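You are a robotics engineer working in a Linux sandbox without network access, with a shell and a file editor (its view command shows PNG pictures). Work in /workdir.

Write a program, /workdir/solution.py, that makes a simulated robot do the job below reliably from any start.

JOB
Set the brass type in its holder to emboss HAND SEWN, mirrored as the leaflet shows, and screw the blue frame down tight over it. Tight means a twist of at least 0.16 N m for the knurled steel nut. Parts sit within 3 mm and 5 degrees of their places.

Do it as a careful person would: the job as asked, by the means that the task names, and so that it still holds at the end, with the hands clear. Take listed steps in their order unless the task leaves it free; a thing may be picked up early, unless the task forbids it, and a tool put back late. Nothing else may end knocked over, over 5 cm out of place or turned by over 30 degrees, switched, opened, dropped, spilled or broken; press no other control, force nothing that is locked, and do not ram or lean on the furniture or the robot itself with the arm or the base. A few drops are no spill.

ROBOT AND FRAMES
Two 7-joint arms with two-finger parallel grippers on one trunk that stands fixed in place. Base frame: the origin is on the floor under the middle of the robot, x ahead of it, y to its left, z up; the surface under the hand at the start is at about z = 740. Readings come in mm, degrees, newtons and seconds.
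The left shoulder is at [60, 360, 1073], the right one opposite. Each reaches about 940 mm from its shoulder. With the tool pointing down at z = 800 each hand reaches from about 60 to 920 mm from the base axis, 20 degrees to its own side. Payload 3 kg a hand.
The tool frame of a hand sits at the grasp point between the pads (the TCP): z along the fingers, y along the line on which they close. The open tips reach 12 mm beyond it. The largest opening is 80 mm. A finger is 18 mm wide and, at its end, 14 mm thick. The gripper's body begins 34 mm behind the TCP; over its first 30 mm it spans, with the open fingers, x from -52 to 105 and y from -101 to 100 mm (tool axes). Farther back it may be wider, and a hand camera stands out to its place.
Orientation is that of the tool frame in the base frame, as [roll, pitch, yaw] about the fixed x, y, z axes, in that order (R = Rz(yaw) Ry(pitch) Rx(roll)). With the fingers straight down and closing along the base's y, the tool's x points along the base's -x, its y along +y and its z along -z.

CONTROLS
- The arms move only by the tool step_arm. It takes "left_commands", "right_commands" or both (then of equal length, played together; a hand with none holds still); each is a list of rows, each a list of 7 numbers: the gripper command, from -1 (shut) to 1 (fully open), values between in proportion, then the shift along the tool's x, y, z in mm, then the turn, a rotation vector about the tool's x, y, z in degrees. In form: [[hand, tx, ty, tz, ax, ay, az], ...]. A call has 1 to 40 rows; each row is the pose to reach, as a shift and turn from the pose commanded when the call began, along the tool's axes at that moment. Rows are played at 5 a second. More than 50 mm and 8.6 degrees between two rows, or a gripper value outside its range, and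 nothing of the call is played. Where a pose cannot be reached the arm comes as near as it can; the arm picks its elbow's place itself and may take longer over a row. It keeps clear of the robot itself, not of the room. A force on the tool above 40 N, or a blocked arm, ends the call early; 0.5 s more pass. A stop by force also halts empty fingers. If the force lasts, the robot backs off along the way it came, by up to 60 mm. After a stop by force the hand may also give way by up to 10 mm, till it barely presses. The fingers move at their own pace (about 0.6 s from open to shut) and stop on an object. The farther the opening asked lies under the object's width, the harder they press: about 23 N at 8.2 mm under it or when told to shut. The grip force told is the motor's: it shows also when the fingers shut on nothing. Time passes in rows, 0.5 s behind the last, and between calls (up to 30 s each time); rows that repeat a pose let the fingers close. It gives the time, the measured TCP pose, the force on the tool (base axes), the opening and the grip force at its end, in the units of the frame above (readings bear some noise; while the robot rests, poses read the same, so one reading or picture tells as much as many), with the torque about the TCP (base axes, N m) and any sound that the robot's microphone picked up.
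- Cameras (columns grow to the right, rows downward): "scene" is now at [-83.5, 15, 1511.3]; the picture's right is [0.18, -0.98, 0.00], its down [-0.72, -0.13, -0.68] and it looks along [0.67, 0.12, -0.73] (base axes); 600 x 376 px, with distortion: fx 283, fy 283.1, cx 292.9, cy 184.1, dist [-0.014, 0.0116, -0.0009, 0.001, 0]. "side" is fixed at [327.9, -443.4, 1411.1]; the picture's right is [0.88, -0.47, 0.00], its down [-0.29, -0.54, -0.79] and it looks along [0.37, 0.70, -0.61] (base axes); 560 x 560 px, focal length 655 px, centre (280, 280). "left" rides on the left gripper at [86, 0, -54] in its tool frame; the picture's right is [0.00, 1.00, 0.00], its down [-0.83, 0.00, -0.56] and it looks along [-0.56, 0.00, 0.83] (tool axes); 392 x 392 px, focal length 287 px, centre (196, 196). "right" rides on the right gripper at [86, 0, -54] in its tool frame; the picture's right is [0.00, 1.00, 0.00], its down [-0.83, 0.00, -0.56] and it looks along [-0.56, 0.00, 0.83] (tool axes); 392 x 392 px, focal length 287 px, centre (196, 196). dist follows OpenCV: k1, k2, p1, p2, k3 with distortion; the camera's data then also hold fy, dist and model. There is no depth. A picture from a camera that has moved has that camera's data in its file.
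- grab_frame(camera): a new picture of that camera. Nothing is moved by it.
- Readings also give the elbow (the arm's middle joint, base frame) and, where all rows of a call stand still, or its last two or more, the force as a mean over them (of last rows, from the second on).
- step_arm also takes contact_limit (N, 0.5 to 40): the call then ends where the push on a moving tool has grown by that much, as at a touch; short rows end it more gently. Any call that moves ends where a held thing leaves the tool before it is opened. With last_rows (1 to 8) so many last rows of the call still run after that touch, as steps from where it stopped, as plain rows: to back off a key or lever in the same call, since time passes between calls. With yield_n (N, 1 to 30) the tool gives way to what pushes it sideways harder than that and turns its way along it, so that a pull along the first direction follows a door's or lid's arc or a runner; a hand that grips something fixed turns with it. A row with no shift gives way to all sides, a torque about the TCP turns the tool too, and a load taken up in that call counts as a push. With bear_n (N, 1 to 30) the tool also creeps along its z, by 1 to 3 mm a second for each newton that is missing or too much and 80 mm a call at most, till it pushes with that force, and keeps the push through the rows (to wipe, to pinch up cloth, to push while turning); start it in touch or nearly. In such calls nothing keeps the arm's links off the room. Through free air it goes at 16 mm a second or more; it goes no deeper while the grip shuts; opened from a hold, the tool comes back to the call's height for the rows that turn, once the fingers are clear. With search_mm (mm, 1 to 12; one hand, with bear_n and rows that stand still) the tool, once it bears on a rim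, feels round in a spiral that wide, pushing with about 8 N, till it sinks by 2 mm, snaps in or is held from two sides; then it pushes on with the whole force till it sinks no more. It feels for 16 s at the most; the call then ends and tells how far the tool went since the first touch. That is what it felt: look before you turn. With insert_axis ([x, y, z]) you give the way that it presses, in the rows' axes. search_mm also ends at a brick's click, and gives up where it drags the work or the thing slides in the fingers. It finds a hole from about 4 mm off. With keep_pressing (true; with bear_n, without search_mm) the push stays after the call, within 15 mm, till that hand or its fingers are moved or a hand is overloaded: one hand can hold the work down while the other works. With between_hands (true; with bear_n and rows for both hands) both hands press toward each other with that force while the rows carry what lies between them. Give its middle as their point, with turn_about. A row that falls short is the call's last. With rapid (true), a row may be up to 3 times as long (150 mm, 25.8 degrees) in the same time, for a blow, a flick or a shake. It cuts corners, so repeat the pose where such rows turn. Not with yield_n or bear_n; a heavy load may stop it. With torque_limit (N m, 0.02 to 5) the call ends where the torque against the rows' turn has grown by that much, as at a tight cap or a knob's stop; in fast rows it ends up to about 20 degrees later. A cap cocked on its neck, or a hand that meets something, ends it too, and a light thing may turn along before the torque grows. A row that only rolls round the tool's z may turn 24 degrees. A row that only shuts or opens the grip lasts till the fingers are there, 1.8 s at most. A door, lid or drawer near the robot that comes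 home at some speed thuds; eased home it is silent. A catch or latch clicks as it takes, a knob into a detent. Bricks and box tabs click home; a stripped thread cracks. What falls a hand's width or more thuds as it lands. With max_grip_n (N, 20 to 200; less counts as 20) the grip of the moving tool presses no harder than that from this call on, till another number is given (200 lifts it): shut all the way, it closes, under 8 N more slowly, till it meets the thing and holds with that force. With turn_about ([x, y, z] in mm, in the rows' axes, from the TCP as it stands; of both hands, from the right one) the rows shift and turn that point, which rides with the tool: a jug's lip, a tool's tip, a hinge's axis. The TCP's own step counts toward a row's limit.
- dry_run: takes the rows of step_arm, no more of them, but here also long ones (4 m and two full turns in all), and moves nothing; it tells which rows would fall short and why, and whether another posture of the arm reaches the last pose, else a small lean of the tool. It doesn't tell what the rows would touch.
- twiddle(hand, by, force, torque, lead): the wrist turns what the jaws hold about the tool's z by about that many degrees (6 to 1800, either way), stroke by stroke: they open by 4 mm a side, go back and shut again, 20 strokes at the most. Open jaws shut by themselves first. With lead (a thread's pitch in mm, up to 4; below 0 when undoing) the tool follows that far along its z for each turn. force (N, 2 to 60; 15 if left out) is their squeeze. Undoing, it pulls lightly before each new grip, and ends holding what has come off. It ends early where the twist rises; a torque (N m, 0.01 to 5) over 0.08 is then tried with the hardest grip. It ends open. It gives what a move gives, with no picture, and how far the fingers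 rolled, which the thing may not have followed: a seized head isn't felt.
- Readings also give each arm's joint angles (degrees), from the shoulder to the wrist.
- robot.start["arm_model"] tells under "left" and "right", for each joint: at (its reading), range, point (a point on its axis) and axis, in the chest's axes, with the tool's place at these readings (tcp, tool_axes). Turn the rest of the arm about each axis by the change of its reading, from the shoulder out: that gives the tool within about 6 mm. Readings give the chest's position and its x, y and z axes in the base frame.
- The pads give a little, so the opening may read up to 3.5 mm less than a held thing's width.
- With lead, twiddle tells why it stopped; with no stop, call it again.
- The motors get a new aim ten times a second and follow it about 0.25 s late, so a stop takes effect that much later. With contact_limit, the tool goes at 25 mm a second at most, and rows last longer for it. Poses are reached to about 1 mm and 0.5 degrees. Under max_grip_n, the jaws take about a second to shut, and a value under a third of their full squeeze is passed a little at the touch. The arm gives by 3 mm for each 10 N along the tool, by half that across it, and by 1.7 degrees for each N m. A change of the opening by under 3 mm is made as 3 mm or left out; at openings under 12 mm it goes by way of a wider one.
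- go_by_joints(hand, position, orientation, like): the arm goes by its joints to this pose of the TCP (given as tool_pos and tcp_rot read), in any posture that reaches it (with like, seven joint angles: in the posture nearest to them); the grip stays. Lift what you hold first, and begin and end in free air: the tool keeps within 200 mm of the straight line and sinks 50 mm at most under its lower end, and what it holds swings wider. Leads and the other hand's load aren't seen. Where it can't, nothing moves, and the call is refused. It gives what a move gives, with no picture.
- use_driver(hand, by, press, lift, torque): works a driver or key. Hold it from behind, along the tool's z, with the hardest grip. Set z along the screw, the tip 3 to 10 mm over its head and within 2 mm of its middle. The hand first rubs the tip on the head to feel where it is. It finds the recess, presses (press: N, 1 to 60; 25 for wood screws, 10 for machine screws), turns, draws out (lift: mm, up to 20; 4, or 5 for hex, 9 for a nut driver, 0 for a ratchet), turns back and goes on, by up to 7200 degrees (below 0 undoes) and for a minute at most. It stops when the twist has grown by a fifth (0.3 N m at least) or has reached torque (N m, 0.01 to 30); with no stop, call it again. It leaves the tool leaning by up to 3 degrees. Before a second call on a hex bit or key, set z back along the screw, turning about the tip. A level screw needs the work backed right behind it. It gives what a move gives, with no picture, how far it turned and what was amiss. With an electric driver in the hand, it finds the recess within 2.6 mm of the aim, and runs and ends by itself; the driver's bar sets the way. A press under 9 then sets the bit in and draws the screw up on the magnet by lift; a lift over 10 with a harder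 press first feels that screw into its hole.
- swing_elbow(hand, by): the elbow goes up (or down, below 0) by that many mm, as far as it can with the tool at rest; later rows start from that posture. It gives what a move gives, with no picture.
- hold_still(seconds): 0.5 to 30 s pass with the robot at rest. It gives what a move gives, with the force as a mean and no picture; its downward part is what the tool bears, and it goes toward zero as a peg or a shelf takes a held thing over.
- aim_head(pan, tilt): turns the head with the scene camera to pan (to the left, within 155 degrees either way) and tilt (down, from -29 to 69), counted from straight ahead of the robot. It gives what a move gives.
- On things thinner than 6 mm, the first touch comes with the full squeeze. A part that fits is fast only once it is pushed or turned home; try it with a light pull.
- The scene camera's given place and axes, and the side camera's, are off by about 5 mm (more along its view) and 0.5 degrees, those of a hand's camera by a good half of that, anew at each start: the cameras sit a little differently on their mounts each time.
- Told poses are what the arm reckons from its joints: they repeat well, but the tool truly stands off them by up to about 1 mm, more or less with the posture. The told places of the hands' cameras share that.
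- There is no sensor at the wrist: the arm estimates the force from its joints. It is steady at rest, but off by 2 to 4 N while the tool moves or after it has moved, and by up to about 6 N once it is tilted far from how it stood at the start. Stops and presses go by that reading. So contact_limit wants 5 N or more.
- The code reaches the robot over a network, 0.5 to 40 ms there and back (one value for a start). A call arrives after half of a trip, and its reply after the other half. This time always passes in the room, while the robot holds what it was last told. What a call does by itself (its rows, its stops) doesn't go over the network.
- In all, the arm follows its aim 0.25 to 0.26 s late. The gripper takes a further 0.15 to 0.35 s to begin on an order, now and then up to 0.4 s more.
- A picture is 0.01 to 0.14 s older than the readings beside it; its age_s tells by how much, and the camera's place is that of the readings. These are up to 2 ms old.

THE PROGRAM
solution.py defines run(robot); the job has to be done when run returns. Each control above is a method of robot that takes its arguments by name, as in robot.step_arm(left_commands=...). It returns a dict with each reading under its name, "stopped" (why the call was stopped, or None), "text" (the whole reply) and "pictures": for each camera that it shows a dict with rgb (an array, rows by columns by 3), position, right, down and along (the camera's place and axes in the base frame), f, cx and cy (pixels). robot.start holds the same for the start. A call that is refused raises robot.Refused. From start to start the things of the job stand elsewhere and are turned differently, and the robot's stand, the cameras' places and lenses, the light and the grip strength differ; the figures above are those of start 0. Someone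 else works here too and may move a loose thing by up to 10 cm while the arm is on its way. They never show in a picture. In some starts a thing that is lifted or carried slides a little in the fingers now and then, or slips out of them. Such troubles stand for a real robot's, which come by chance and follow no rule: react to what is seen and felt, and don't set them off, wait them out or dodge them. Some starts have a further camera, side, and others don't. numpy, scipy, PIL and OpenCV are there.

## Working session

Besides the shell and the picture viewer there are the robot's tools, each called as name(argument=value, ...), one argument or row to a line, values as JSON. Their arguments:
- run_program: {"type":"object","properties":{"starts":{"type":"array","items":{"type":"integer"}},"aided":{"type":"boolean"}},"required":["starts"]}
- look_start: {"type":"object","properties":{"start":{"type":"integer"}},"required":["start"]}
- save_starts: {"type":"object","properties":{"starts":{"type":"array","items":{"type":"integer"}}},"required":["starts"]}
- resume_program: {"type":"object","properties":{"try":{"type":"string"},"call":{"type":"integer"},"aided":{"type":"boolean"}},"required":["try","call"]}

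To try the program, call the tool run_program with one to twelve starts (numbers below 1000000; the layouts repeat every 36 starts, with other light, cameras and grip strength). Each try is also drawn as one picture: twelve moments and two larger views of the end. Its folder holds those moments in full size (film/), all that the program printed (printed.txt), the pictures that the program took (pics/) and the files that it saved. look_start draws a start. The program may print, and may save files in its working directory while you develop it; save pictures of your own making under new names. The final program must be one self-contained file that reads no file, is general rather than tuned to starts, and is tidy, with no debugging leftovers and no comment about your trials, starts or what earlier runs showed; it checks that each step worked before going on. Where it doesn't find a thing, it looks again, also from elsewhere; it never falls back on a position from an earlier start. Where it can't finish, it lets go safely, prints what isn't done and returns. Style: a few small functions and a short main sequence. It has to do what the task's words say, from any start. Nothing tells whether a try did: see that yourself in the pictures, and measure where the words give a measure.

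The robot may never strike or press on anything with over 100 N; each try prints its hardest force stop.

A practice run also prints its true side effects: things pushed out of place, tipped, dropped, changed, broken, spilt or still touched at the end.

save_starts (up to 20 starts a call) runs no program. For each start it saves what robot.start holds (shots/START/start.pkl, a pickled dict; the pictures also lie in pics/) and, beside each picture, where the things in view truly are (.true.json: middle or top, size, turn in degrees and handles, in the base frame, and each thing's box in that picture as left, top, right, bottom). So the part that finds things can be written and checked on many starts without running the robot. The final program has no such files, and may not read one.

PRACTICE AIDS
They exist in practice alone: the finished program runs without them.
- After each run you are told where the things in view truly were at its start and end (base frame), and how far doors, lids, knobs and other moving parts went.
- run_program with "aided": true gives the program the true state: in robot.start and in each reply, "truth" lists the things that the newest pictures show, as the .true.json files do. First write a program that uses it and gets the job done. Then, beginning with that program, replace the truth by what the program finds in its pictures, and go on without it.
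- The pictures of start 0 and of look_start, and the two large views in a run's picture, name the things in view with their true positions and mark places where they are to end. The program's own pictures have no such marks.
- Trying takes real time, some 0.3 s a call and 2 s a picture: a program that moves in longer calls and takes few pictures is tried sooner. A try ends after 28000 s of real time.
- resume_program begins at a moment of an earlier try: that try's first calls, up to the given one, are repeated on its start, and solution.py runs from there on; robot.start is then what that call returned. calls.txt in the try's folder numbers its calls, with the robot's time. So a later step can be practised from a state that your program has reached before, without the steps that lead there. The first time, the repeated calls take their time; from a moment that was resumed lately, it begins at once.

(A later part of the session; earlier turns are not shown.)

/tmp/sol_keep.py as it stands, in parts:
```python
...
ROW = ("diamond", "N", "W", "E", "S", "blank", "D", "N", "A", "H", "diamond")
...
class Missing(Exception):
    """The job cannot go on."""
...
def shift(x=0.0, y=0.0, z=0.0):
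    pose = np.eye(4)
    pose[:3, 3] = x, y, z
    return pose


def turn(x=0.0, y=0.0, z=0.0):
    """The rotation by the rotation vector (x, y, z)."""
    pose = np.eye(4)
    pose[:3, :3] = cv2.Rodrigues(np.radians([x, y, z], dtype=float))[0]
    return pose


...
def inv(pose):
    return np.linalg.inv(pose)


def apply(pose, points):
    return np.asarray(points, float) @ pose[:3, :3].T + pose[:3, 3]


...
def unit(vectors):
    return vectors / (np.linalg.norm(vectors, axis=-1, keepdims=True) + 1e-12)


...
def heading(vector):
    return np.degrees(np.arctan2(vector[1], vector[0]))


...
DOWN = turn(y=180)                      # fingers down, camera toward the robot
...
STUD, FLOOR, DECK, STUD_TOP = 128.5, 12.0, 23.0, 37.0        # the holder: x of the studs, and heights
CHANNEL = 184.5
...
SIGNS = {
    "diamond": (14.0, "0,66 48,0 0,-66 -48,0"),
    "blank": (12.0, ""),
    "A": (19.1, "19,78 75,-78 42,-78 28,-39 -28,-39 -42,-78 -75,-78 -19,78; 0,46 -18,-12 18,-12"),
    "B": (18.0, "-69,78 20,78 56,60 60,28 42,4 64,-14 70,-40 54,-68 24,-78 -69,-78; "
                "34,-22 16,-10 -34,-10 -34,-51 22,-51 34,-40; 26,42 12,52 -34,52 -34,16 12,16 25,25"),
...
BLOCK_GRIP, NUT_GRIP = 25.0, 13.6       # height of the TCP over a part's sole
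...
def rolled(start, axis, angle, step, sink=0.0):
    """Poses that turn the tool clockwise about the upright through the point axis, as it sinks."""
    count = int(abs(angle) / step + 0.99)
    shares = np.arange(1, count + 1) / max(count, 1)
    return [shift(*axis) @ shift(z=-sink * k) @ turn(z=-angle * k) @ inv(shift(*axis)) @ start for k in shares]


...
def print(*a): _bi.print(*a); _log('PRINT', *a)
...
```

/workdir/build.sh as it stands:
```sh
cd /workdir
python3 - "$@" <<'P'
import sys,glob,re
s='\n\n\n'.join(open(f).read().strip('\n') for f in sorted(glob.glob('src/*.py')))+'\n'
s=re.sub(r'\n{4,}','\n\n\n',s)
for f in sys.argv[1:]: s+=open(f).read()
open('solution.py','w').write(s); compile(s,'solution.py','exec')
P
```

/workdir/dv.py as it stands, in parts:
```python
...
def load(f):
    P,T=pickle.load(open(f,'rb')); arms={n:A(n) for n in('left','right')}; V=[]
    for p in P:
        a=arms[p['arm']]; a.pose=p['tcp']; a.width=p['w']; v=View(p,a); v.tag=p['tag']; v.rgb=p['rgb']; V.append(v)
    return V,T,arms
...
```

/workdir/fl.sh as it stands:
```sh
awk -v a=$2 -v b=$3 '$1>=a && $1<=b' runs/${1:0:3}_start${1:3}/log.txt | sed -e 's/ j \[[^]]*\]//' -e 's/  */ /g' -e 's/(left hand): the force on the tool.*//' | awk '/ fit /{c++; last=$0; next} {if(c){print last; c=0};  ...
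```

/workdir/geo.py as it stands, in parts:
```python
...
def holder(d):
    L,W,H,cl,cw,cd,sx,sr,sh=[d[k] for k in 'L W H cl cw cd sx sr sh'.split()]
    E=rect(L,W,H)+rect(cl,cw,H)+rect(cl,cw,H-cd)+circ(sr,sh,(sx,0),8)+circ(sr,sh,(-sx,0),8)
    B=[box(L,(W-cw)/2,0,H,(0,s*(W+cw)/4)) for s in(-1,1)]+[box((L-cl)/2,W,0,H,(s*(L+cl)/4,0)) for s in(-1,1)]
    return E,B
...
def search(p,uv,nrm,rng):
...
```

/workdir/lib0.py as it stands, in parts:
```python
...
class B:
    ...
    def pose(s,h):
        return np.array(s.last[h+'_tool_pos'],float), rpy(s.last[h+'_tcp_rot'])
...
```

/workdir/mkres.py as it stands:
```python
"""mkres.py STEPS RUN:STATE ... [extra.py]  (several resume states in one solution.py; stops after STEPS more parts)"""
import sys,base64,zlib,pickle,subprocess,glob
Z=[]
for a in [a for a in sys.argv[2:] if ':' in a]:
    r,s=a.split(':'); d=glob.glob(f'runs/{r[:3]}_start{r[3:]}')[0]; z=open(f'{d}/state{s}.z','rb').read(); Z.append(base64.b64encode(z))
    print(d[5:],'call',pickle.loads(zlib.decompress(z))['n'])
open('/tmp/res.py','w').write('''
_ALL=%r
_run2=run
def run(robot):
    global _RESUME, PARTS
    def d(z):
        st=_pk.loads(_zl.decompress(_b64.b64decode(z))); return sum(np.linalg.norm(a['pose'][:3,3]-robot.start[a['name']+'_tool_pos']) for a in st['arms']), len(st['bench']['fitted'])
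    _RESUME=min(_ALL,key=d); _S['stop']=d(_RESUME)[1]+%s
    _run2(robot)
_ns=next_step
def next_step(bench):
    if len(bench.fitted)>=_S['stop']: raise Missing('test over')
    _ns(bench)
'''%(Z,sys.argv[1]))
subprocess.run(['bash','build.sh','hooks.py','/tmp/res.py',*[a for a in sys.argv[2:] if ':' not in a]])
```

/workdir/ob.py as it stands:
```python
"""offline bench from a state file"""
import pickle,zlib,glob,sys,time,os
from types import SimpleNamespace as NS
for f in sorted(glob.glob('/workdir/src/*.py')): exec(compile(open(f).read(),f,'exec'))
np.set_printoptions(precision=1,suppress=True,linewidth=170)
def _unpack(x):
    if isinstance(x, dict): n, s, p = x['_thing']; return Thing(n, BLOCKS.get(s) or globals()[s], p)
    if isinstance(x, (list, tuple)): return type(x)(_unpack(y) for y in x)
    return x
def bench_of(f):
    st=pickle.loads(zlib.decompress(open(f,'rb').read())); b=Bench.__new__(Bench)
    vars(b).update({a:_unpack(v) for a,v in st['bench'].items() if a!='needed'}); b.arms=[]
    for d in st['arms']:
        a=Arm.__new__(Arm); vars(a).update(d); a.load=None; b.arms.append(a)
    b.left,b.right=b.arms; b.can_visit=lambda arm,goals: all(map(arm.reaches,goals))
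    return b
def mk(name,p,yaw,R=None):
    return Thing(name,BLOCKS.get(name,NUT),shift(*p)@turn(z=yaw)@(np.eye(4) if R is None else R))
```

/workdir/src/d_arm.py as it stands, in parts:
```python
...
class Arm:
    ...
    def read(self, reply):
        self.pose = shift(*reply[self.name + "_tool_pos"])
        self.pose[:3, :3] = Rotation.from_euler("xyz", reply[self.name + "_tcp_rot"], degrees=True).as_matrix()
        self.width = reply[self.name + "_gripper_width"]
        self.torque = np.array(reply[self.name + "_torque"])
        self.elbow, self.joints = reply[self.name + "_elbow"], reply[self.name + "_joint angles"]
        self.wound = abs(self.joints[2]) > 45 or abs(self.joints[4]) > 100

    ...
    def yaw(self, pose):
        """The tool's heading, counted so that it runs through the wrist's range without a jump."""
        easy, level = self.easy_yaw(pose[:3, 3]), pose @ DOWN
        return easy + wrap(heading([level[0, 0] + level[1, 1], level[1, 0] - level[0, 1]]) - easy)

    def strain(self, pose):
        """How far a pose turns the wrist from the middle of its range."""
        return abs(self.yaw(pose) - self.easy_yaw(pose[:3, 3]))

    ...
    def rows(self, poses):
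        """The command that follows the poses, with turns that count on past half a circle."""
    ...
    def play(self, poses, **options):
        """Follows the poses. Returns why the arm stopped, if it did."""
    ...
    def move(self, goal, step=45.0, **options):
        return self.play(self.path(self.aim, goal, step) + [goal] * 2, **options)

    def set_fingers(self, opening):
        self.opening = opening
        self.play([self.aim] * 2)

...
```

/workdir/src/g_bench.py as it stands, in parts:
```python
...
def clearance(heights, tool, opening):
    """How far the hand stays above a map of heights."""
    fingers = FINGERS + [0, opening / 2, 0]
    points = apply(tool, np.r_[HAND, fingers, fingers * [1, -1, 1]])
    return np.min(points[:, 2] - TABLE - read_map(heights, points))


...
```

View /workdir/runs/042_start281/film.png

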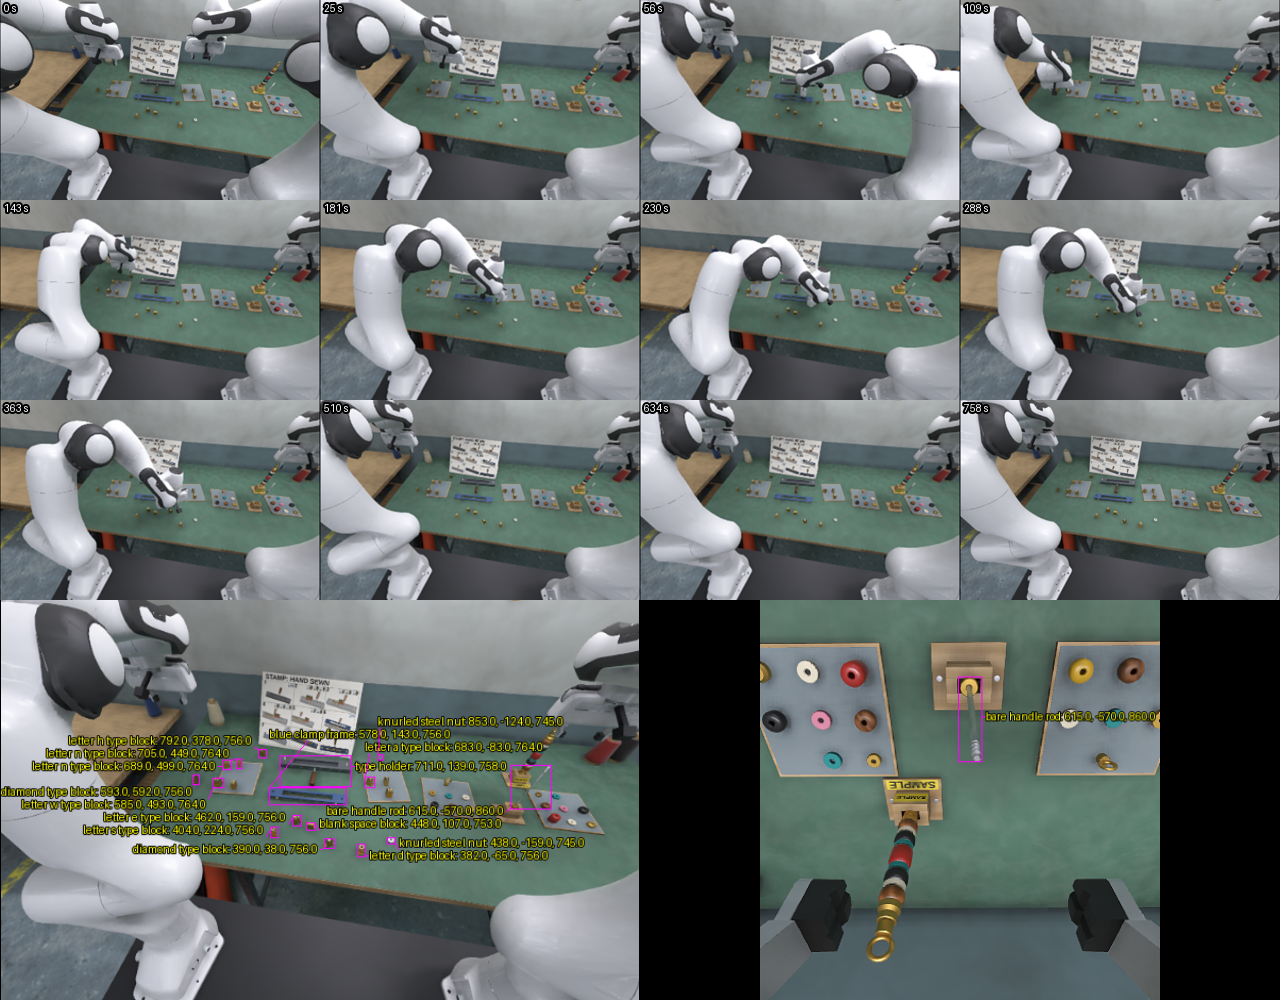

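```bash
cd /workdir; export OMP_NUM_THREADS=1 OPENBLAS_NUM_THREADS=1; cat > t42.py <<'E'
from ob import *
b=bench_of('runs/042_start281/state1.z'); arm=b.left
print('leaflet',b.leaflet.pose[:3,3],heading(b.leaflet.pose[:,0]),'holder',b.holder.pose[:3,3],heading(b.holder.pose[:,0]))
for index in range(11):
    sign=ROW[index]; width=SIGNS[sign][0]
    slot = shift(sum(SIGNS[s][0] for s in ROW[:index]) + (width - CHANNEL) / 2, 0, FLOOR)
    out=[]
    for spin in (0,180):
        tool=b.holder.pose@slot@shift(0,0,BLOCK_GRIP)@turn(z=spin)@DOWN
        flange = apply(tool, [0, 0, -207]) - arm.shoulder
        wrist = flange - 88 * unit(flange - tool[:3, 2] * (flange @ tool[:3, 2]))
        out+=[f'spin {spin} wrist {np.linalg.norm(wrist):.0f} strain {arm.strain(tool):.0f} clear {clearance(b.ground,tool,30):.0f}']
    print(index,tool[:3,3],out)
E
python3 t42.py; grep -n "LEAFLET" src/*.py | head; python3 - <<'E'
import json,glob
for s in range(36):
    f=sorted(glob.glob(f'/workdir/shots/{s}/pics/*scene.true.json'))
    if not f: continue
    T=json.load(open(f[0])); T=T if isinstance(T,list) else T.get('things',T)
    h=[t for t in T if t['name']=='type holder']
    if h: print(s,h[0]['centre'],h[0]['yaw'],end=' | ')
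E
```

```text
leaflet [851.3 208.4 740. ] -94.97640219239042 holder [757.5 140.5 740. ] 91.88648618459864
0 [760.3  55.3 777. ] ['spin 0 wrist 681 strain 160 clear -16', 'spin 180 wrist 681 strain 20 clear -16']
1 [759.8  70.4 777. ] ['spin 0 wrist 675 strain 159 clear -13', 'spin 180 wrist 675 strain 21 clear -13']
2 [759.1  91.1 777. ] ['spin 0 wrist 667 strain 158 clear -1', 'spin 180 wrist 667 strain 22 clear -1']
3 [758.4 111.4 777. ] ['spin 0 wrist 659 strain 156 clear 4', 'spin 180 wrist 659 strain 24 clear 4']
4 [757.9 127.2 777. ] ['spin 0 wrist 654 strain 155 clear 8', 'spin 180 wrist 654 strain 25 clear 8']
5 [757.5 141.2 777. ] ['spin 0 wrist 649 strain 154 clear 11', 'spin 180 wrist 649 strain 26 clear 11']
6 [757. 156. 777.] ['spin 0 wrist 644 strain 153 clear 14', 'spin 180 wrist 644 strain 27 clear 14']
7 [756.4 173.1 777. ] ['spin 0 wrist 639 strain 152 clear 17', 'spin 180 wrist 639 strain 28 clear 17']
8 [755.8 190.8 777. ] ['spin 0 wrist 634 strain 151 clear 17', 'spin 180 wrist 634 strain 29 clear 17']
9 [755.2 209.  777. ] ['spin 0 wrist 630 strain 149 clear 17', 'spin 180 wrist 630 strain 31 clear 17']
10 [754.7 224.6 777. ] ['spin 0 wrist 626 strain 148 clear 17', 'spin 180 wrist 626 strain 32 clear 17']
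src/c_shapes.py:70:LEAFLET = Shape([np.r_[box(420, 193, -1, 0, y=96.5), box(420, 1, 264, 265, y=96.5)]],
src/e_find.py:81:    return settle("leaflet", LEAFLET, pose, views)
0 [766.0, 247.0, 758.0] -92.0 | 1 [703.0, 200.0, 758.0] -90.0 | 2 [726.0, 248.0, 758.0] -85.0 | 3 [746.0, 159.0, 758.0] -85.0 | 4 [763.0, 152.0, 758.0] -84.0 | 5 [653.0, 100.0, 758.0] -90.0 | 6 [667.0, 260.0, 758.0] -93.0 | 7 [726.0, 151.0, 758.0] -96.0 | 8 [690.0, 240.0, 758.0] -88.0 | 9 [715.0, 261.0, 758.0] -89.0 | 10 [649.0, 195.0, 758.0] -91.0 | 11 [777.0, 241.0, 758.0] -93.0 | 12 [631.0, 133.0, 758.0] -90.0 | 13 [721.0, 199.0, 758.0] -97.0 | 14 [757.0, 304.0, 758.0] -95.0 | 15 [714.0, 139.0, 758.0] -85.0 | 16 [730.0, 202.0, 758.0] -92.0 | 17 [774.0, 152.0, 758.0] -91.0 | 18 [744.0, 135.0, 758.0] -92.0 | 19 [734.0, 149.0, 758.0] -91.0 | 20 [742.0, 156.0, 758.0] -91.0 | 21 [675.0, 208.0, 758.0] -83.0 | 22 [638.0, 102.0, 758.0] -89.0 | 23 [708.0, 212.0, 758.0] -93.0 | 24 [645.0, 156.0, 758.0] -84.0 | 25 [647.0, 290.0, 758.0] -86.0 | 26 [637.0, 95.0, 758.0] -92.0 | 27 [638.0, 256.0, 758.0] -91.0 | 28 [680.0, 145.0, 758.0] -86.0 | 29 [711.0, 139.0, 758.0] 92.0 | 30 [637.0, 102.0, 758.0] -92.0 | 31 [641.0, 202.0, 758.0] -90.0 | 32 [678.0, 242.0, 758.0] -87.0 | 33 [413.0, 183.0, 758.0] 85.0 | 34 [732.0, 136.0, 758.0] -93.0 | 35 [671.0, 148.0, 758.0] -90.0 | 
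```

```bash
cd /workdir; grep -n "lower " -A4 runs/019_start101/log.txt | grep " \. l\|lower ->" | cut -c1-170 | head -14; for l in $(seq 0 35); do n=0; for d in runs/02[0-9]_start* runs/03[0-4]_start* runs/042_start*; do s=${d##*start}; [ $((s%36)) = $l ] && n=$((n+1)); done; echo -n "$l:$n "; done
```

```text
177- 133.6 #105    . l 3  [760.8  57.4 810.6] F [-0.5 -0.3  0.5] Tz 0.08 w 20.7 20.1 j [ 15  59  13  66 -13  56 -59]  
178- 136.0 #106    . l 10 {'contact_limit': 9} [760.9  56.9 776.5] F [-0.2  0.1  1.7] Tz 0.18 w 20.7 19.9 j [ 15  63  13  64 -14  54 -59] stopped in row 9 (left hand): th
179- 137.1 #107    . l 3  [760.5  56.6 810.3] F [ 0.3 -0.3 -0.1] Tz 0.13 w 20.7 20.0 j [ 15  59  13  66 -13  56 -59]  
180- 138.2 #108    . l 3  [761.2  58.  810.4] F [ 0.   0.  -0.4] Tz 0.12 w 20.7 20.2 j [ 15  59  13  66 -13  56 -59]  
236- 163.8 #125    . l 3  [760.2  74.3 811. ] F [-0.5  0.3 -1.1] Tz 0.08 w 20.7 19.9 j [ 12  57  15  70 -13  53 -61]  
237- 165.9 #126    . l 10 {'contact_limit': 9} [760.7  74.2 784.1] F [-0.1 -0.2  0. ] Tz 0.09 w 20.7 20.0 j [ 12  60  15  69 -14  52 -61] stopped in row 8 (left hand): th
238- 167.0 #127    . l 3  [760.4  74.5 811.5] F [-1.3  0.5 -1.3] Tz 0.11 w 20.7 20.1 j [ 11  57  15  70 -13  53 -61]  
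239- 168.1 #128    . l 3  [759.9  75.3 811.3] F [-0.5  0.6 -1. ] Tz -0.05 w 20.7 19.6 j [ 11  57  15  71 -13  53 -61]  
294- 195.4 #144    . l 3  [759.9  92.7 812.6] F [-0.5  1.7 -0.6] Tz 0.11 w 20.7 19.8 j [ 11  56  15  72 -15  54 -60]  
295- 197.7 #145    . l 10 {'contact_limit': 9} [759.7  91.5 784.2] F [ 0.1 -1.  -2.2] Tz 0.11 w 20.7 20.2 j [ 11  59  14  71 -15  52 -60] stopped in row 9 (left hand): th
296- 198.8 #146    . l 3  [759.8  91.8 811.8] F [-0.8 -0.4 -0.3] Tz 0.07 w 20.7 19.8 j [ 11  56  15  72 -15  54 -60]  
297- 199.9 #147    . l 3  [759.9  94.2 811.7] F [-0.7 -0.2 -1. ] Tz -0.01 w 20.7 20.2 j [ 10  56  15  72 -15  54 -60]  
350- 219.7 #161    . l 3  [759.5 115.8 811.3] F [ 0.  -0.4 -0.9] Tz 0.09 w 20.7 19.9 j [  7  54  16  76 -14  51 -62]  
351- 222.2 #162    . l 10 {'contact_limit': 9} [759.3 114.8 776.5] F [-1.8  0.8  4.6] Tz 0.21 w 20.7 20.4 j [  8  58  16  75 -15  48 -62]  
0:2 1:2 2:3 3:3 4:3 5:2 6:2 7:3 8:3 9:2 10:3 11:3 12:2 13:3 14:2 15:3 16:3 17:4 18:4 19:3 20:4 21:4 22:4 23:3 24:3 25:4 26:3 27:4 28:2 29:1 30:2 31:3 32:2 33:2 34:2 35:2 
```

```bash
cd /workdir; bash fl.sh 042287 640 870 170 | grep -v "twist left" | awk 'NR<=48 || NR%1==0' | grep -v "  \. l 2 " | cut -c1-150 | head -130
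```

```text
 640.7 #372 . l 8 {'contact_limit': 12} [437. 70.2 764.9] F [0. 1.5 0. ] Tz 0.11 w 31.4 0.1 
 642.0 #373 . l 2 [437. 70.2 765. ] F [-0.2 1.2 -0.1] Tz 0.12 w 20.6 30.2 
 642.0 #373 hover <[84.2 0. 12. ] y180.0 t0.0> (0 0 45)
 645.3 #374 . l 14 [622.7 61.7 822.5] F [-0.7 1.3 -0.6] Tz 0.05 w 20.6 30.1 
 645.3 #375 pic 92
 645.3 #375 check_grip left 
 645.3 #375 fit <[622.4 75.9 52.7] y89.9 t19.4> met 0.38 moved [0.2 0.3 0.8] [0.1 0.4 0. ] [('diamond ', [623.0, 66.0, 813.0], -90.0, 0)]
 645.3 #375 check_grip -> 0.68
 645.3 #375 hover -> 
 645.3 #375 fit <[622.6 148.2 -0. ] y-90.3 t0.0> met 0.75 moved [-0. 0.1 -0. ] [-0. 0. -0.1] [('type hol', [671.0, 148.0, 758.0], -90.0, 0)]
 645.3 #375 lower <[84.2 0. 12. ] y180.0 t0.0> 36 ((0.60 0) (1.60 0) (0.60 1) (0.60 -1)) 5 5
 646.5 #376 . l 3 [622.4 59.1 812.8] F [-0.7 0.8 -1.1] Tz 0.07 w 20.6 29.8 
 649.0 #377 . l 10 {'contact_limit': 9} [622.8 59.4 776.9] F [-0.6 1.1 2.7] Tz 0.07 w 20.6 30.0 
 649.0 #377 lower -> -0.24
 650.4 #378 . l 2 [622.5 59.5 776.2] F [0.1 0.2 0.5] Tz 0.08 w 30.6 0.0 
 651.9 #379 . l 5 [622.5 59.7 821.2] F [ 0.3 0.4 -1. ] Tz 0.18 w 30.6 0.0 
 651.9 #379 seated diamond<[439.4 71.9 -0.1] y29.7 t0.0> <[84.2 0. 12. ] y180.0 t0.0>
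 653.4 #380 . l 3 [622.5 59.7 821.1] F [ 0.3 0.5 -1.2] Tz 0.18 w 80.0 0.0 
 653.4 #381 pic 93
 653.4 #381 seated -> True
 653.4 #381 set_frame 
 653.4 #382 take frame<[545.6 160.4 14. ] y-91.1 t0.0> G(left <[545.8 174.4 26.4] y88.9 t180.0> o56)
 655.8 #383 . l 9 [546. 174.3 816.8] F [-0.5 1.3 -0.1] Tz -0.03 w 56.0 0.1 
 655.8 #384 pic 94
 655.8 #384 fit <[545.7 160.2 14. ] y-91.0 t0.0> met 0.69 moved [0.2 0.2 0. ] [-0. -0. 0.1] [('blue cla', [547.0, 161.0, 756.0], -91.0, 0), ('frame re
 658.7 #385 . l 8 {'contact_limit': 12} [545.5 174.2 766.6] F [-0.9 1.2 -0.4] Tz 0.17 w 56.0 0.1 
 660.5 #386 . l 2 [545.5 174.1 766.6] F [-1.1 1.7 -0.4] Tz 0.17 w 43.5 30.2 
 660.5 #386 hover <[ 0. 0. 23.] y0.0 t0.0> (0 -70.00 50)
 662.4 #387 . l 7 [552.2 162.4 825.4] F [-0.8 0.1 -3.3] Tz 0.05 w 43.5 29.6 
 662.4 #388 pic 95
 662.4 #388 check_grip left 
 662.4 #388 fit <[552.6 157.4 60.7] y-90.0 t20.4> met 0.17 moved [-0.6 0.5 -0.3] [0.3 0.3 0.2] []
 662.4 #388 check_grip -> 0.72
 662.4 #388 hover -> 
 664.0 #389 . l 4 [623.8 162. 821.4] F [ 0.6 0.6 -3.6] Tz -0.05 w 43.5 30.0 
 664.0 #390 pic 96
 664.0 #390 fit <[622.5 148.2 -0. ] y-90.2 t0.0> met 0.79 moved [ 0. -0.1 -0. ] [-0. 0. 0.] [('type hol', [671.0, 148.0, 758.0], -90.0, 0)]
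 664.0 #390 lower <[ 0. 0. 23.] y0.0 t0.0> 26 ((0 0) (0 1) (0 -1) (1 0)) 3 5
 665.2 #391 . l 3 [623.7 161.5 802.1] F [-0.4 0.1 -2.8] Tz 0.0 w 43.5 30.5 
 668.1 #392 . l 12 {'contact_limit': 9} [624. 161.4 776. ] F [-0.4 1. -2.3] Tz 0.06 w 43.5 30.0 
 668.1 #392 lower -> 0.39
 669.0 #393 . l 2 [624. 161.4 777.1] F [-0.6 1. -1.2] Tz -0.03 w 53.6 0.0 
 670.5 #394 . l 5 [624.6 161.4 822.1] F [-0.1 0.3 -0.3] Tz -0.12 w 53.6 0.0 
 670.5 #394 seated frame<[545.7 160.2 14. ] y-91.0 t0.0> <[ 0. 0. 23.] y0.0 t0.0>
 671.8 #395 . l 3 [624.6 161.4 822.1] F [ 0. 0.2 -0.3] Tz -0.12 w 79.5 0.0 
 671.8 #396 pic 97
 671.8 #396 fit <[623.4 147.8 23.2] y-90.1 t0.2> met 0.77 moved [0.4 0.9 0.2] [ 0. -0.2 0.1] [('blank sp', [624.0, 148.0, 765.0], -90.0, 0), ('blue cl
 671.8 #396 seated -> True
 671.8 #396 screw_nut -1
 671.8 #397 take nut<[ 552. -161.2 8.3] y88.2 t0.0> G(left <[ 552. -161.2 21.9] y88.2 t180.0> o31)
 675.0 #398 . l 13 [ 551.6 -161. 811.4] F [-0.1 0.8 -1.1] Tz 0.09 w 31.4 0.2 
 675.0 #399 pic 98
 675.0 #399 fit <[ 552.5 -160.8 8.3] y88.2 t0.0> met 0.73 moved [ 0.5 -0.5 0. ] [-0. 0. -0.] [('knurled ', [554.0, -161.0, 753.0], 178.0, 0)]
 677.8 #400 . l 8 {'contact_limit': 12} [ 552.1 -161. 762.4] F [-0.1 0.7 0.1] Tz 0.09 w 31.4 0.0 
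 679.1 #401 . l 2 [ 552.1 -161. 762.5] F [-0.3 0.8 0.2] Tz 0.1 w 0.0 20.9 
 679.1 #401 PRINT Setting right: the fingers did not shut on the nut
 679.1 #401 recover the fingers did not shut on the nut
 680.5 #402 . l 2 [ 552.1 -160.9 762.4] F [-0.1 0.7 0.2] Tz 0.09 w 8.0 0.0 
 682.0 #403 . l 5 [ 552.1 -161.2 807.6] F [ 0. -0.1 -0.5] Tz 0.05 w 8.0 0.0 
 682.0 #403 check_row 
 682.0 #403 check_row -> ()
 682.0 #403 look_over [ 552.5 -160.8 753.7]
 684.4 #405 . l 9 [ 496.1 -129.6 1009.8] F [ 0.3 0.2 -0.5] Tz -0.04 w 80.0 0.0 
 684.4 #406 pic 99
 686.5 #407 . l 8 [ 615.5 26.9 1010.4] F [ 0.3 0.5 -0.2] Tz 0.02 w 80.0 0.0 
 686.5 #408 pic 100
 686.5 #408 look_over -> ( )
 686.5 #408 screw_nut -1
 686.5 #408 inspect nut [ 617.5 -135. 740. ]
 689.6 #410 . l 11 [ 595.2 -172.2 836.1] F [-0.1 1.5 -0.9] Tz 0.11 w 80.0 0.0 
 689.6 #411 pic 101
 691.3 #412 . l 6 [640.5 -99.3 835.9] F [-1. 1. -0.6] Tz 0.18 w 80.0 0.1 
 691.3 #413 pic 102
 691.3 #413 find_nut [ 617.5 -135. 740. ] ( )
 691.3 #413 find_nut -> nut<[ 613.7 -132.9 8.3] y-175.6 t0.0>
 691.3 #414 take nut<[ 613.7 -132.9 8.3] y-175.6 t0.0> G(left <[ 613.7 -132.9 21.9] y94.4 t180.0> o31)
 694.0 #415 . l 6 [ 613.6 -132.7 811.5] F [-0.1 0.5 -1.2] Tz 0.19 w 30.7 0.2 
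 694.0 #416 pic 103
 694.0 #416 fit <[ 613.6 -132.6 8.3] y-175.6 t0.0> met 0.75 moved [ 0.1 -0.3 0. ] [ 0. -0. -0.] [('knurled ', [615.0, -133.0, 753.0], 164.0, 0)]
 697.0 #417 . l 8 {'contact_limit': 12} [ 613.6 -132.2 761.8] F [ 0.1 0.7 -0.1] Tz 0.06 w 30.7 0.2 
 698.2 #418 . l 2 [ 613.4 -132.3 762.1] F [-0.2 1.2 -0.7] Tz 0.05 w 20.3 29.7 
 698.2 #418 start_nut <[-128.5 0. 34. ] y41.8 t0.0>
 698.2 #418 hover <[-128.5 0. 34. ] y41.8 t0.0> (0 0 24)
 703.0 #419 . l 21 [623.1 276.9 811.7] F [ 0. -0.3 0.1] Tz 0.05 w 20.3 29.9 
 703.7 #420 . l 1 [623.1 276.9 811.7] F [-0.3 -0.5 0.1] Tz 0.05 w 20.3 29.5 
 703.7 #421 pic 104 ([624.0, 278.0, 803.0], -68.0, 0)
 703.7 #421 check_grip left 
 703.7 #421 fit <[616.8 271.6 49.9] y-48.8 t17.1> met 0.26 moved [-0. -0.5 -0.9] [2.8 0. 0. ] [('knurled ', [624.0, 278.0, 803.0], -68.0, 0)]
 703.7 #421 check_grip -> 0.64
 703.7 #421 hover -> 
 703.7 #421 fit <[621.9 275.1 28. ] y-138.8 t0.0> met 0.81 moved [-0.2 -1.5 0. ] [ 0. -0. 0.] []
 703.7 #421 lower <[-128.5 0. 34. ] y41.8 t0.0> 6.50 1 1.60 6
 704.9 #422 . l 3 [622.8 275.9 794.2] F [-1.2 1.1 0.2] Tz 0.0 w 20.3 29.8 
 707.0 #423 . l 10 {'contact_limit': 6} [622.8 276. 788. ] F [-0.5 -0.6 -1.5] Tz 0.11 w 20.3 30.0 stopped in row 8 
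 707.0 #423 lower -> 0.16
 707.0 #424 pic 105 ([624.0, 277.0, 779.0], -67.0, 0)
 707.0 #424 check_grip left 
 707.0 #424 fit <[616. 269.9 26.5] y-48.3 t17.3> met 0.29 moved [-0. -0.4 -0.9] [2.8 0. 0. ] [('knurled ', [624.0, 277.0, 779.0], -67.0, 0)]
 707.0 #424 check_grip -> 0.72
 711.6 #425 . l 20 {'bear_n': 4} [624.3 277.6 787.7] F [5.9 6.9 2. ] Tz 0.14 w 20.3 30.2 
 713.3 #426 . l 2 [624.3 277.6 787.7] F [-0.5 -0.7 0.2] Tz 0.15 w 29.4 0.1 
 715.8 #427 . l 9 [619.6 271.5 785.8] F [-0.5 0.5 -0.4] Tz 0.08 w 29.4 0.0 
 717.0 #428 . l 2 [618.7 272.5 785.7] F [-3. 2.5 1.3] Tz 0.12 w 20.3 30.3 
 719.5 #429 . l 10 [622.7 273.7 785.2] F [ 8.6 4.4 -0.5] Tz 0.14 w 20.3 30.1 
 721.1 #430 . l 2 [622.7 273.7 785.2] F [-0.3 0.3 -0.4] Tz 0.15 w 29.3 0.0 
 721.1 #430 twist -> -0.01
 723.6 #431 . l 10 [619.5 271.7 785.3] F [-0.2 1. -1.1] Tz -0.06 w 29.3 0.1 
 724.9 #432 . l 2 [618.8 272.1 785.1] F [-1.7 1.8 -0.6] Tz -0.08 w 21.0 29.7 
 727.5 #433 . l 10 [616.5 270.1 784.6] F [-7.7 -1.4 1.1] Tz 0.17 w 20.3 30.0 
 729.0 #434 . l 2 [616.5 270.1 784.7] F [0.3 0.8 0.5] Tz 0.12 w 29.4 0.0 
 729.0 #434 twist -> 0.05
 731.5 #435 . l 10 [619.6 271.7 784.9] F [ 0.4 1.2 -0.2] Tz 0.19 w 29.4 0.0 
 732.6 #436 . l 2 [619.1 272.2 784.8] F [-1.8 1.7 -0.5] Tz 0.13 w 21.0 29.6 
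 735.1 #437 . l 10 [616.9 270.3 784.1] F [-8.7 -0.4 1.3] Tz 0.11 w 20.5 29.9 
 736.8 #438 . l 2 [616.9 270.3 784.1] F [-1.1 0.4 0.3] Tz 0.16 w 29.4 0.1 
 736.8 #438 twist -> -0.05
 739.3 #439 . l 10 [620.3 271.7 784.4] F [-0.6 0.9 -1. ] Tz 0.09 w 29.4 0.1 
 740.6 #440 . l 2 [619.1 272.1 784.1] F [-2.4 1.6 -0.6] Tz 0.04 w 21.1 30.0 
 743.1 #441 . l 10 [615.8 269.8 784. ] F [-9.7 -1.7 1.6] Tz 0.12 w 21.0 29.7 
 744.6 #442 . l 2 [615.8 269.8 784. ] F [0.4 0.6 0.2] Tz 0.16 w 29.0 0.0 
 744.6 #442 twist -> -0.04
 747.1 #443 . l 10 [619.2 272.2 783.7] F [-1.1 0.6 -0.8] Tz 0.13 w 29.0 0.0 
 748.2 #444 . l 2 [618.8 271.9 783.6] F [-1.4 1.1 -0.7] Tz 0.2 w 21.1 29.9 
 750.8 #445 . l 10 [616.1 269.8 783.2] F [-10.2 -3. 2.9] Tz 0.07 w 21.1 30.0 
 752.7 #446 . l 2 [616.1 269.8 783.2] F [0.4 0.7 0.6] Tz 0.06 w 29.1 0.1 
 752.7 #446 twist -> 0.01
 755.4 #447 . l 10 [618.9 271.3 782.7] F [ 0. 0.9 -0.4] Tz 0.12 w 29.1 0.1 
 756.7 #448 . l 2 [618.9 271.8 782.9] F [-2. 2.6 0.3] Tz 0.14 w 20.5 30.1 
 759.2 #449 . l 10 [616.1 269.8 782.6] F [-10.9 -2.5 0.6] Tz 0.12 w 20.3 30.2 
 761.0 #450 . l 2 [616.2 269.9 782.6] F [ 0.3 0.5 -1.1] Tz 0.1 w 29.4 0.0 
```

```bash
cd /workdir; grep "#421 \|#424 \|#426 " runs/042_start287/log.txt | cut -c1-170 | awk '!/fit/ || /met 0.[5-9]/' ; grep -n "STUD_END" -B1 -A3 src/c_shapes.py; grep "#51[0-4] " runs/042_start287/log.txt | cut -c1-170 | tail -14
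```

```text
 703.7 #421     pic 104 ([624.0, 278.0, 803.0], -68.0, 0)
 703.7 #421     check_grip left 
 703.7 #421        fit <[622.7 276.6  57.8] y-48.8 t0.2> met 0.62 moved [ 0.  -2.3 -0.1] [ 0.1 -0.   0. ] [('knurled ', [624.0, 278.0, 803.0], -68.0, 0)]
 703.7 #421        fit <[622.6 276.5  57.8] y-48.8 t0.2> met 0.64 moved [ 0. -1. -0.] [ 0. -0. -0.] [('knurled ', [624.0, 278.0, 803.0], -68.0, 0)]
 703.7 #421        fit <[622.4 276.4  57.9] y-48.8 t0.2> met 0.61 moved [0.  0.3 0. ] [-0. -0.  0.] [('knurled ', [624.0, 278.0, 803.0], -68.0, 0)]
 703.7 #421        fit <[623.4 277.2  57.1] y-48.8 t0.6> met 0.59 moved [-0.  -2.9 -0.8] [ 0.5 -0.  -0. ] [('knurled ', [624.0, 278.0, 803.0], -68.0, 0)]
 703.7 #421        fit <[625.8 279.4  55. ] y-48.8 t2.5> met 0.54 moved [-0.   0.4  1.1] [2.3 0.  0. ] [('knurled ', [624.0, 278.0, 803.0], -68.0, 0)]
 703.7 #421        fit <[622.7 276.6  57.6] y-48.8 t0.2> met 0.59 moved [-0.  -0.8 -0.3] [ 0. -0.  0.] [('knurled ', [624.0, 278.0, 803.0], -68.0, 0)]
 703.7 #421        fit <[616.8 271.5  53.2] y-48.8 t36.4> met 0.53 moved [ 0.  -4.5  1.1] [-16.5  -0.    0. ] [('knurled ', [624.0, 278.0, 803.0], -68.0, 0)]
 703.7 #421        fit <[622.1 276.1  58.2] y-48.8 t0.3> met 0.61 moved [0.  1.4 0.3] [-0.3 -0.   0. ] [('knurled ', [624.0, 278.0, 803.0], -68.0, 0)]
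 703.7 #421     check_grip -> 0.64
 703.7 #421    hover -> 
 703.7 #421      fit <[623.3 276.3  28. ] y-138.8 t0.0> met 0.54 moved [ 2.   0.5 -0. ] [-0.  0. -0.] []
 703.7 #421      fit <[621.9 275.1  28. ] y-138.8 t0.0> met 0.81 moved [ 1.8  0.5 -0. ] [ 0. -0.  0.] []
 703.7 #421      fit <[622.  275.1  28. ] y-138.8 t0.0> met 0.81 moved [ 1.8 -1.5 -0. ] [ 0. -0.  0.] []
 703.7 #421      fit <[621.9 275.1  28. ] y-138.8 t0.0> met 0.81 moved [-0.2  0.5  0. ] [ 0. -0.  0.] []
 703.7 #421      fit <[621.9 275.1  28. ] y-138.8 t0.0> met 0.81 moved [-0.2 -1.5  0. ] [ 0. -0.  0.] []
 703.7 #421    lower  <[-128.5    0.    34. ] y41.8 t0.0> 6.50  1 1.60 6
 707.0 #424    pic 105 ([624.0, 277.0, 779.0], -67.0, 0)
 707.0 #424    check_grip left 
 707.0 #424       fit <[622.1 275.4  34.1] y-48.3 t0.2> met 0.72 moved [-0.1 -1.7 -0.1] [ 0.1  0.  -0. ] [('knurled ', [624.0, 277.0, 779.0], -67.0, 0)]
 707.0 #424       fit <[622.  275.3  34.1] y-48.3 t0.2> met 0.70 moved [-0.1 -0.3 -0. ] [ 0.1  0.  -0. ] [('knurled ', [624.0, 277.0, 779.0], -67.0, 0)]
 707.0 #424       fit <[621.9 275.2  34.2] y-48.3 t0.2> met 0.70 moved [-0.1  1.   0. ] [ 0.  0. -0.] [('knurled ', [624.0, 277.0, 779.0], -67.0, 0)]
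 707.0 #424       fit <[623.2 276.4  33.2] y-48.3 t1.2> met 0.76 moved [-0.1 -1.8 -1. ] [1.2 0.  0. ] [('knurled ', [624.0, 277.0, 779.0], -67.0, 0)]
 707.0 #424       fit <[625.4 278.3  31.3] y-48.3 t2.8> met 0.70 moved [-0.1  1.2  1.1] [2.8 0.  0. ] [('knurled ', [624.0, 277.0, 779.0], -67.0, 0)]
 707.0 #424       fit <[622.7 276.   33.6] y-48.3 t0.8> met 0.75 moved [-0.1  0.6 -0.6] [0.8 0.  0. ] [('knurled ', [624.0, 277.0, 779.0], -67.0, 0)]
 707.0 #424       fit <[621.6 275.   34.4] y-48.3 t0.6> met 0.66 moved [-0.1  3.9  0.5] [19.5  0.  -0. ] [('knurled ', [624.0, 277.0, 779.0], -67.0, 0)]
 707.0 #424       fit <[615.9 269.8  29.9] y-48.3 t36.1> met 0.50 moved [ 0.  -4.6  1.2] [-16.1  -0.    0. ] [('knurled ', [624.0, 277.0, 779.0], -67.0, 0)]
 707.0 #424       fit <[622.2 275.5  34. ] y-48.3 t0.4> met 0.74 moved [-0.1  2.9 -0.2] [ 0.5  0.  -0. ] [('knurled ', [624.0, 277.0, 779.0], -67.0, 0)]
 707.0 #424       fit <[612.6 266.8  33.5] y-48.3 t35.7> met 0.50 moved [ 0.  -5.8  0.3] [-15.6  -0.    0. ] []
 707.0 #424    check_grip -> 0.72
 713.3 #426   . l 2  [624.3 277.6 787.7] F [-0.5 -0.7  0.2] Tz 0.15 w 29.4 0.1 j [  -5   32   12  122  -15   28 -100]  
 713.3 #426   twist left (621.92 275.11 788.09) 41.70 190.00 19
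67-                zip(circle(11, 1, count=48)[1:], circle(11, 10, count=48)[1:]))
68:STUD_END = Shape([box(2, 2, 0, 8)],
69-                 [np.r_[circle(3, 8.4)[4:13], circle(3, 0)[12:], circle(3, 0)[1:5], circle(3, 8.4)[4:5]]], 1)
70-LEAFLET = Shape([np.r_[box(420, 193, -1, 0, y=96.5), box(420, 1, 264, 265, y=96.5)]],
71-                [[(-210, 40, 110), (-210, 0, 0), (210, 0, 0), (210, 40, 110)]], 8)
 854.6 #512      fit <[624.6 273.3  28. ] y-90.2 t0.0> met 0.25 moved [-0.2  0.7 -0. ] [-0. -0. -0.] [('knurled ', [619.0, 271.0, 773.0], -92.0, 0)]
 856.5 #513    . l 7  [584.8 260.6 834.3] F [0.1 1.  0.4] Tz 0.16 w 79.7 0.0 j [-10  22  20 130 -14  31 -86]  
 856.5 #514    pic 108
 856.5 #514      fit <[622.8 275.4  28. ] y-90.2 t0.0> met 0.22 moved [-0.3  0.9 -0. ] [-0.  0.  0.] [('knurled ', [619.0, 271.0, 773.0], -92.0, 0)]
 856.5 #514      fit <[619.6 274.5  28. ] y-90.2 t0.0> met 0.18 moved [ 0.6 -0.3  0. ] [ 0.  0. -0.] [('knurled ', [619.0, 271.0, 773.0], -92.0, 0)]
 856.5 #514      fit <[624.2 275.   28. ] y-90.2 t0.0> met 0.20 moved [0.1 0.2 0. ] [-0. -0. -0.] [('knurled ', [619.0, 271.0, 773.0], -92.0, 0)]
 856.5 #514      fit <[621.9 276.8  28. ] y-90.2 t0.0> met 0.25 moved [ 0.3 -0.   0. ] [-0.  0. -0.] [('knurled ', [619.0, 271.0, 773.0], -92.0, 0)]
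 856.5 #514      fit <[620.2 277.5  28. ] y-90.2 t0.0> met 0.26 moved [-0.4  0.3 -0. ] [-0. -0. -0.] [('knurled ', [619.0, 271.0, 773.0], -92.0, 0)]
 856.5 #514      fit <[623.8 277.   28. ] y-90.2 t0.0> met 0.20 moved [ 0.1 -0.2 -0. ] [0. 0. 0.] [('knurled ', [619.0, 271.0, 773.0], -92.0, 0)]
 856.5 #514      fit <[621.3 272.9  28. ] y-90.2 t0.0> met 0.12 moved [ 0.3 -0.6  0. ] [ 0.  0. -0.] [('knurled ', [619.0, 271.0, 773.0], -92.0, 0)]
 856.5 #514      fit <[618.7 272.2  28. ] y-90.2 t0.0> met 0.33 moved [ 0.9 -1.2  0. ] [0. 0. 0.] [('knurled ', [619.0, 271.0, 773.0], -92.0, 0)]
 856.5 #514      fit <[624.5 273.   28. ] y-90.2 t0.0> met 0.18 moved [0.1 0.6 0. ] [-0. -0. -0.] [('knurled ', [619.0, 271.0, 773.0], -92.0, 0)]
 856.5 #514   seated -> False
 856.5 #514  PRINT Stopped, as the nut is tight, but not down on the frame. Not in place: nut, nut
```

```bash
cd /workdir; cat > t43.py <<'E'
import glob,re,numpy as np
R=[]
for f in sorted(glob.glob('runs/03[2-4]_*/log.txt')+glob.glob('runs/04[2-9]_*/log.txt')):
    L=open(f).read().split('\n')
    for i,l in enumerate(L):
        if "'bear_n': 4" in l:
            pos=lambda s:np.array(re.search(r'\[([^\]]*)\] F',s).group(1).split(),float)
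            try:
                end=pos(l); j=next(k for k in range(i,i+6) if 'twist left' in L[k]); pt=np.array(re.search(r'\(([^)]*)\)',L[j]).group(1).split(),float)
                ks=[k for k in range(j,j+60) if 'twist left' in L[k]][:5]
                st=np.mean([pos(L[k+1]) for k in ks],0)
                F=max(np.linalg.norm(np.array(re.search(r'F \[([^\]]*)\]',L[k+3]).group(1).split(),float)[:2]) for k in ks)
                R.append([*(end-pt)[:2],*(st-pt)[:2],F])
            except Exception as e: pass
R=np.array(R); print(len(R)); a=R[:,:2].ravel(); b=R[:,2:4].ravel(); print('slope',np.polyfit(a,b,1),'rms err',b.std(),'resid',(b+a).std())
e=np.linalg.norm(R[:,2:4],axis=1)
for lo,hi in((0,1),(1,2),(2,3),(3,9)): k=(e>=lo)&(e<hi); print(lo,hi,k.sum(),R[k,4].mean().round(1))
E
python3 t43.py; bash fl.sh 042278 785 806 170 | grep -v "twist ->"
```

```text
63
slope [-0.37230881 -0.9565809 ] rms err 1.2203417506625656 resid 1.2754343491679803
0 1 10 5.8
1 2 22 7.8
2 3 11 10.0
3 9 20 12.3
 785.9 #451 . l 2 [591.3 223.8 781.4] F [-4.7 7.7 2.3] Tz -0.13 w 20.3 29.7 
 788.4 #452 . l 10 [593.9 225.2 780.8] F [ 2.7 9.3 -0.8] Tz -0.23 w 20.3 29.2 
 790.1 #453 . l 2 [593.9 225.3 780.8] F [ 0.3 0.6 -0.8] Tz -0.2 w 29.4 0.1 
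 790.1 #453 twist left (594.20 223.56 782.81) 35.80 190.00 19
 792.6 #454 . l 10 [592.4 219.8 781.5] F [ 1.2 -0.7 0.5] Tz -0.23 w 29.4 0.1 
 794.0 #455 . l 2 [591.2 223.7 781.2] F [-4. 7.8 1.4] Tz -0.17 w 20.5 29.8 
 796.6 #456 . l 10 [593.8 225.3 780.4] F [ 1.3 10.3 1.7] Tz -0.11 w 20.3 30.4 
 798.3 #457 . l 2 [593.8 225.3 780.4] F [0. 1.4 0.8] Tz -0.12 w 29.4 0.1 
 798.3 #457 twist left (594.20 223.56 782.40) 35.80 190.00 19
 800.8 #458 . l 10 [592.4 220.4 780.6] F [-0.8 1. -1. ] Tz -0.21 w 29.4 0.0 
 801.8 #459 . l 2 [591.8 221.8 781. ] F [-0.5 1.3 0.1] Tz -0.17 w 24.3 0.3 stopped in row 1 
 804.3 #460 . l 10 [595.2 225.6 780.3] F [-6.8 4.4 0.9] Tz 0.15 w 20.5 30.0 
 806.0 #461 . l 2 [595.2 225.5 780.4] F [ 1.2 0.4 -0.4] Tz -0.11 w 28.5 0.0 
 806.0 #461 twist left (594.20 223.56 782.40) -154.20 10 2
```

```bash
cd /workdir; cat > exp3.py <<'E'

def run_down(bench, place):
    arm = bench.left; rb = arm.robot._r
    x, y, top = (bench.holder.pose @ place)[:3, 3]
    wound = arm.yaw(arm.aim)
    poses = rolled(arm.aim, (arm.pose @ inv(arm.grip))[:3, 3], 160, 8)
    print('stud', x, y, 'aim', arm.aim[:3, 3], 'cmd end', poses[-1][:3, 3])
    r = rb.step_arm(**arm.rows(poses), bear_n=4); arm.read(r); arm.aim = arm.pose; print(r['text'][:330].replace('\n', ' | '))
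    arm.load = None; arm.set_fingers(29); print('open', arm.pose[:3, 3])
    for k in range(3):
        arm.play(rolled(arm.aim, arm.aim[:3, 3], -160, 22)); print('back', arm.pose[:3, 3] - arm.aim[:3, 3], end=' ')
        arm.play([arm.aim] * 4); print('held', arm.pose[:3, 3] - arm.aim[:3, 3], end=' ')
        arm.play(rolled(arm.aim, arm.aim[:3, 3], 160, 19)); print('fwd', arm.pose[:3, 3] - arm.aim[:3, 3])
    arm.move(shift(z=30) @ arm.aim); print('up', arm.pose[:3, 3] - arm.aim[:3, 3])
    arm.move(shift(z=-20) @ arm.aim); print('down', arm.pose[:3, 3] - arm.aim[:3, 3])
    raise Missing('test')
E
python3 mkres.py 1 042287:n408 042278:13 exp3.py
```

```text
042_start287 call 408
042_start278 call 401
```

resume_program(
  try="042_start287",
  call=408,
  aided=true,
)

```text
start 287: the program ran to its end; ended at 716 s after 19 calls; force stops 0; side effects: none; picture: runs/043_start287/film.png
truly, at the start (base frame, mm): type holder middle [671.0, 148.0, 758.0], turned -90.0 degrees; diamond type block middle [738.0, 323.0, 756.0], turned 26.0 degrees; letter n type block middle [670.0, 381.0, 764.0], turned 77.0 degrees; letter w type block middle [434.0, 466.0, 756.0], turned 68.0 degrees; letter e type block middle [709.0, -208.0, 756.0], turned -35.0 degrees; letter s type block middle [759.0, 467.0, 756.0], turned -141.0 degrees; blank space block middle [643.0, 549.0, 753.0], turned -52.0 degrees; letter d type block middle [375.0, 2.0, 756.0], turned -173.0 degrees; letter n type block middle [399.0, 286.0, 756.0], turned 71.0 degrees; letter a type block middle [443.0, 169.0, 756.0], turned 132.0 degrees; letter h type block middle [429.0, 414.0, 756.0], turned -86.0 degrees; diamond type block middle [767.0, -50.0, 756.0], turned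 42.0 degrees; blue clamp frame middle [547.0, 161.0, 756.0], turned -91.0 degrees; knurled steel nut middle [554.0, -161.0, 753.0], turned 178.0 degrees; knurled steel nut middle [703.0, -117.0, 753.0], turned -73.0 degrees; letter b type block middle [545.0, 405.0, 764.0], turned -90.0 degrees
truly, at the end (base frame, mm): type holder middle [671.0, 148.0, 758.0], turned -90.0 degrees; diamond type block middle [624.0, 234.0, 768.0], turned 90.0 degrees; letter n type block middle [623.0, 218.0, 768.0], turned 90.0 degrees; letter w type block middle [623.0, 198.0, 768.0], turned -90.0 degrees; letter e type block middle [624.0, 177.0, 768.0], turned -90.0 degrees; letter s type block middle [623.0, 162.0, 768.0], turned -90.0 degrees; blank space block middle [624.0, 148.0, 765.0], turned -90.0 degrees; letter d type block middle [623.0, 133.0, 768.0], turned -90.0 degrees; letter n type block middle [623.0, 116.0, 768.0], turned 90.0 degrees; letter a type block middle [623.0, 98.0, 768.0], turned -90.0 degrees; letter h type block middle [623.0, 80.0, 768.0], turned -90.0 degrees; diamond type block middle [623.0, 63.0, 768.0], turned -90.0 degrees; blue clamp frame middle [624.0, 148.0, 765.0], turned -90.0 degrees; knurled steel nut middle [624.0, 277.0, 779.0], turned 133.0 degrees; knurled steel nut middle [703.0, -117.0, 753.0], turned -73.0 degrees; type board middle [605.0, 405.0, 744.0], turned -90.0 degrees
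stud 621.8970946617972 275.0245731803012 aim [623.  275.6 786.9] cmd end [622.7 275.3 786.9]
time: 711.8 | left_tool_pos: [624.3, 277.5, 786.5] | left_tcp_rot: [-179.9, -2.5, 61.9] | left_contact_force: [-0.6, 5.1, 4.3] | left_torque: [-0.16, -0.32, 0.13] | left_gripper_width: 20.3 | left_grasp_force: 30.6 | left_joint angles: [-2.1, 32.0, 9.7, 121.7, -16.9, 26.8, -96.8] | left_elbow: [296.9, 355.1, 1298.0] | right_tool_pos: [620.2, -579
open [624.4 277.5 786.5]
return _persist(bench)
  File "solution.py", line 1553, in next_step
    screw_nut(bench, -1 if done == len(ROW) + 1 else 1)
    ~~~~~~~~~^^^^^^^^^^^^^^^^^^^^^^^^^^^^^^^^^^^^^^^^^^
  File "solution.py", line 1623, in g
    try: r = f(*a, **k)
             ~^^^^^^^^^
  File "solution.py", line 1487, in screw_nut
    run_down(bench, place)
    ~~~~~~~~^^^^^^^^^^^^^^
  File "solution.py", line 1695, in run_down
    arm.play(rolled(arm.aim, arm.aim[:3, 3], -160, 22)); print('back', arm.pose[:3, 3] - arm.aim[:3, 3], end=' ')
                                                         ~~~~~^^^^^^^^^^^^^^^^^^^^^^^^^^^^^^^^^^^^^^^^^^^^^^^^^^^
TypeError: print() got an unexpected keyword argument 'end'

t 715.6 calls 426 pics 5 cpu 1
```

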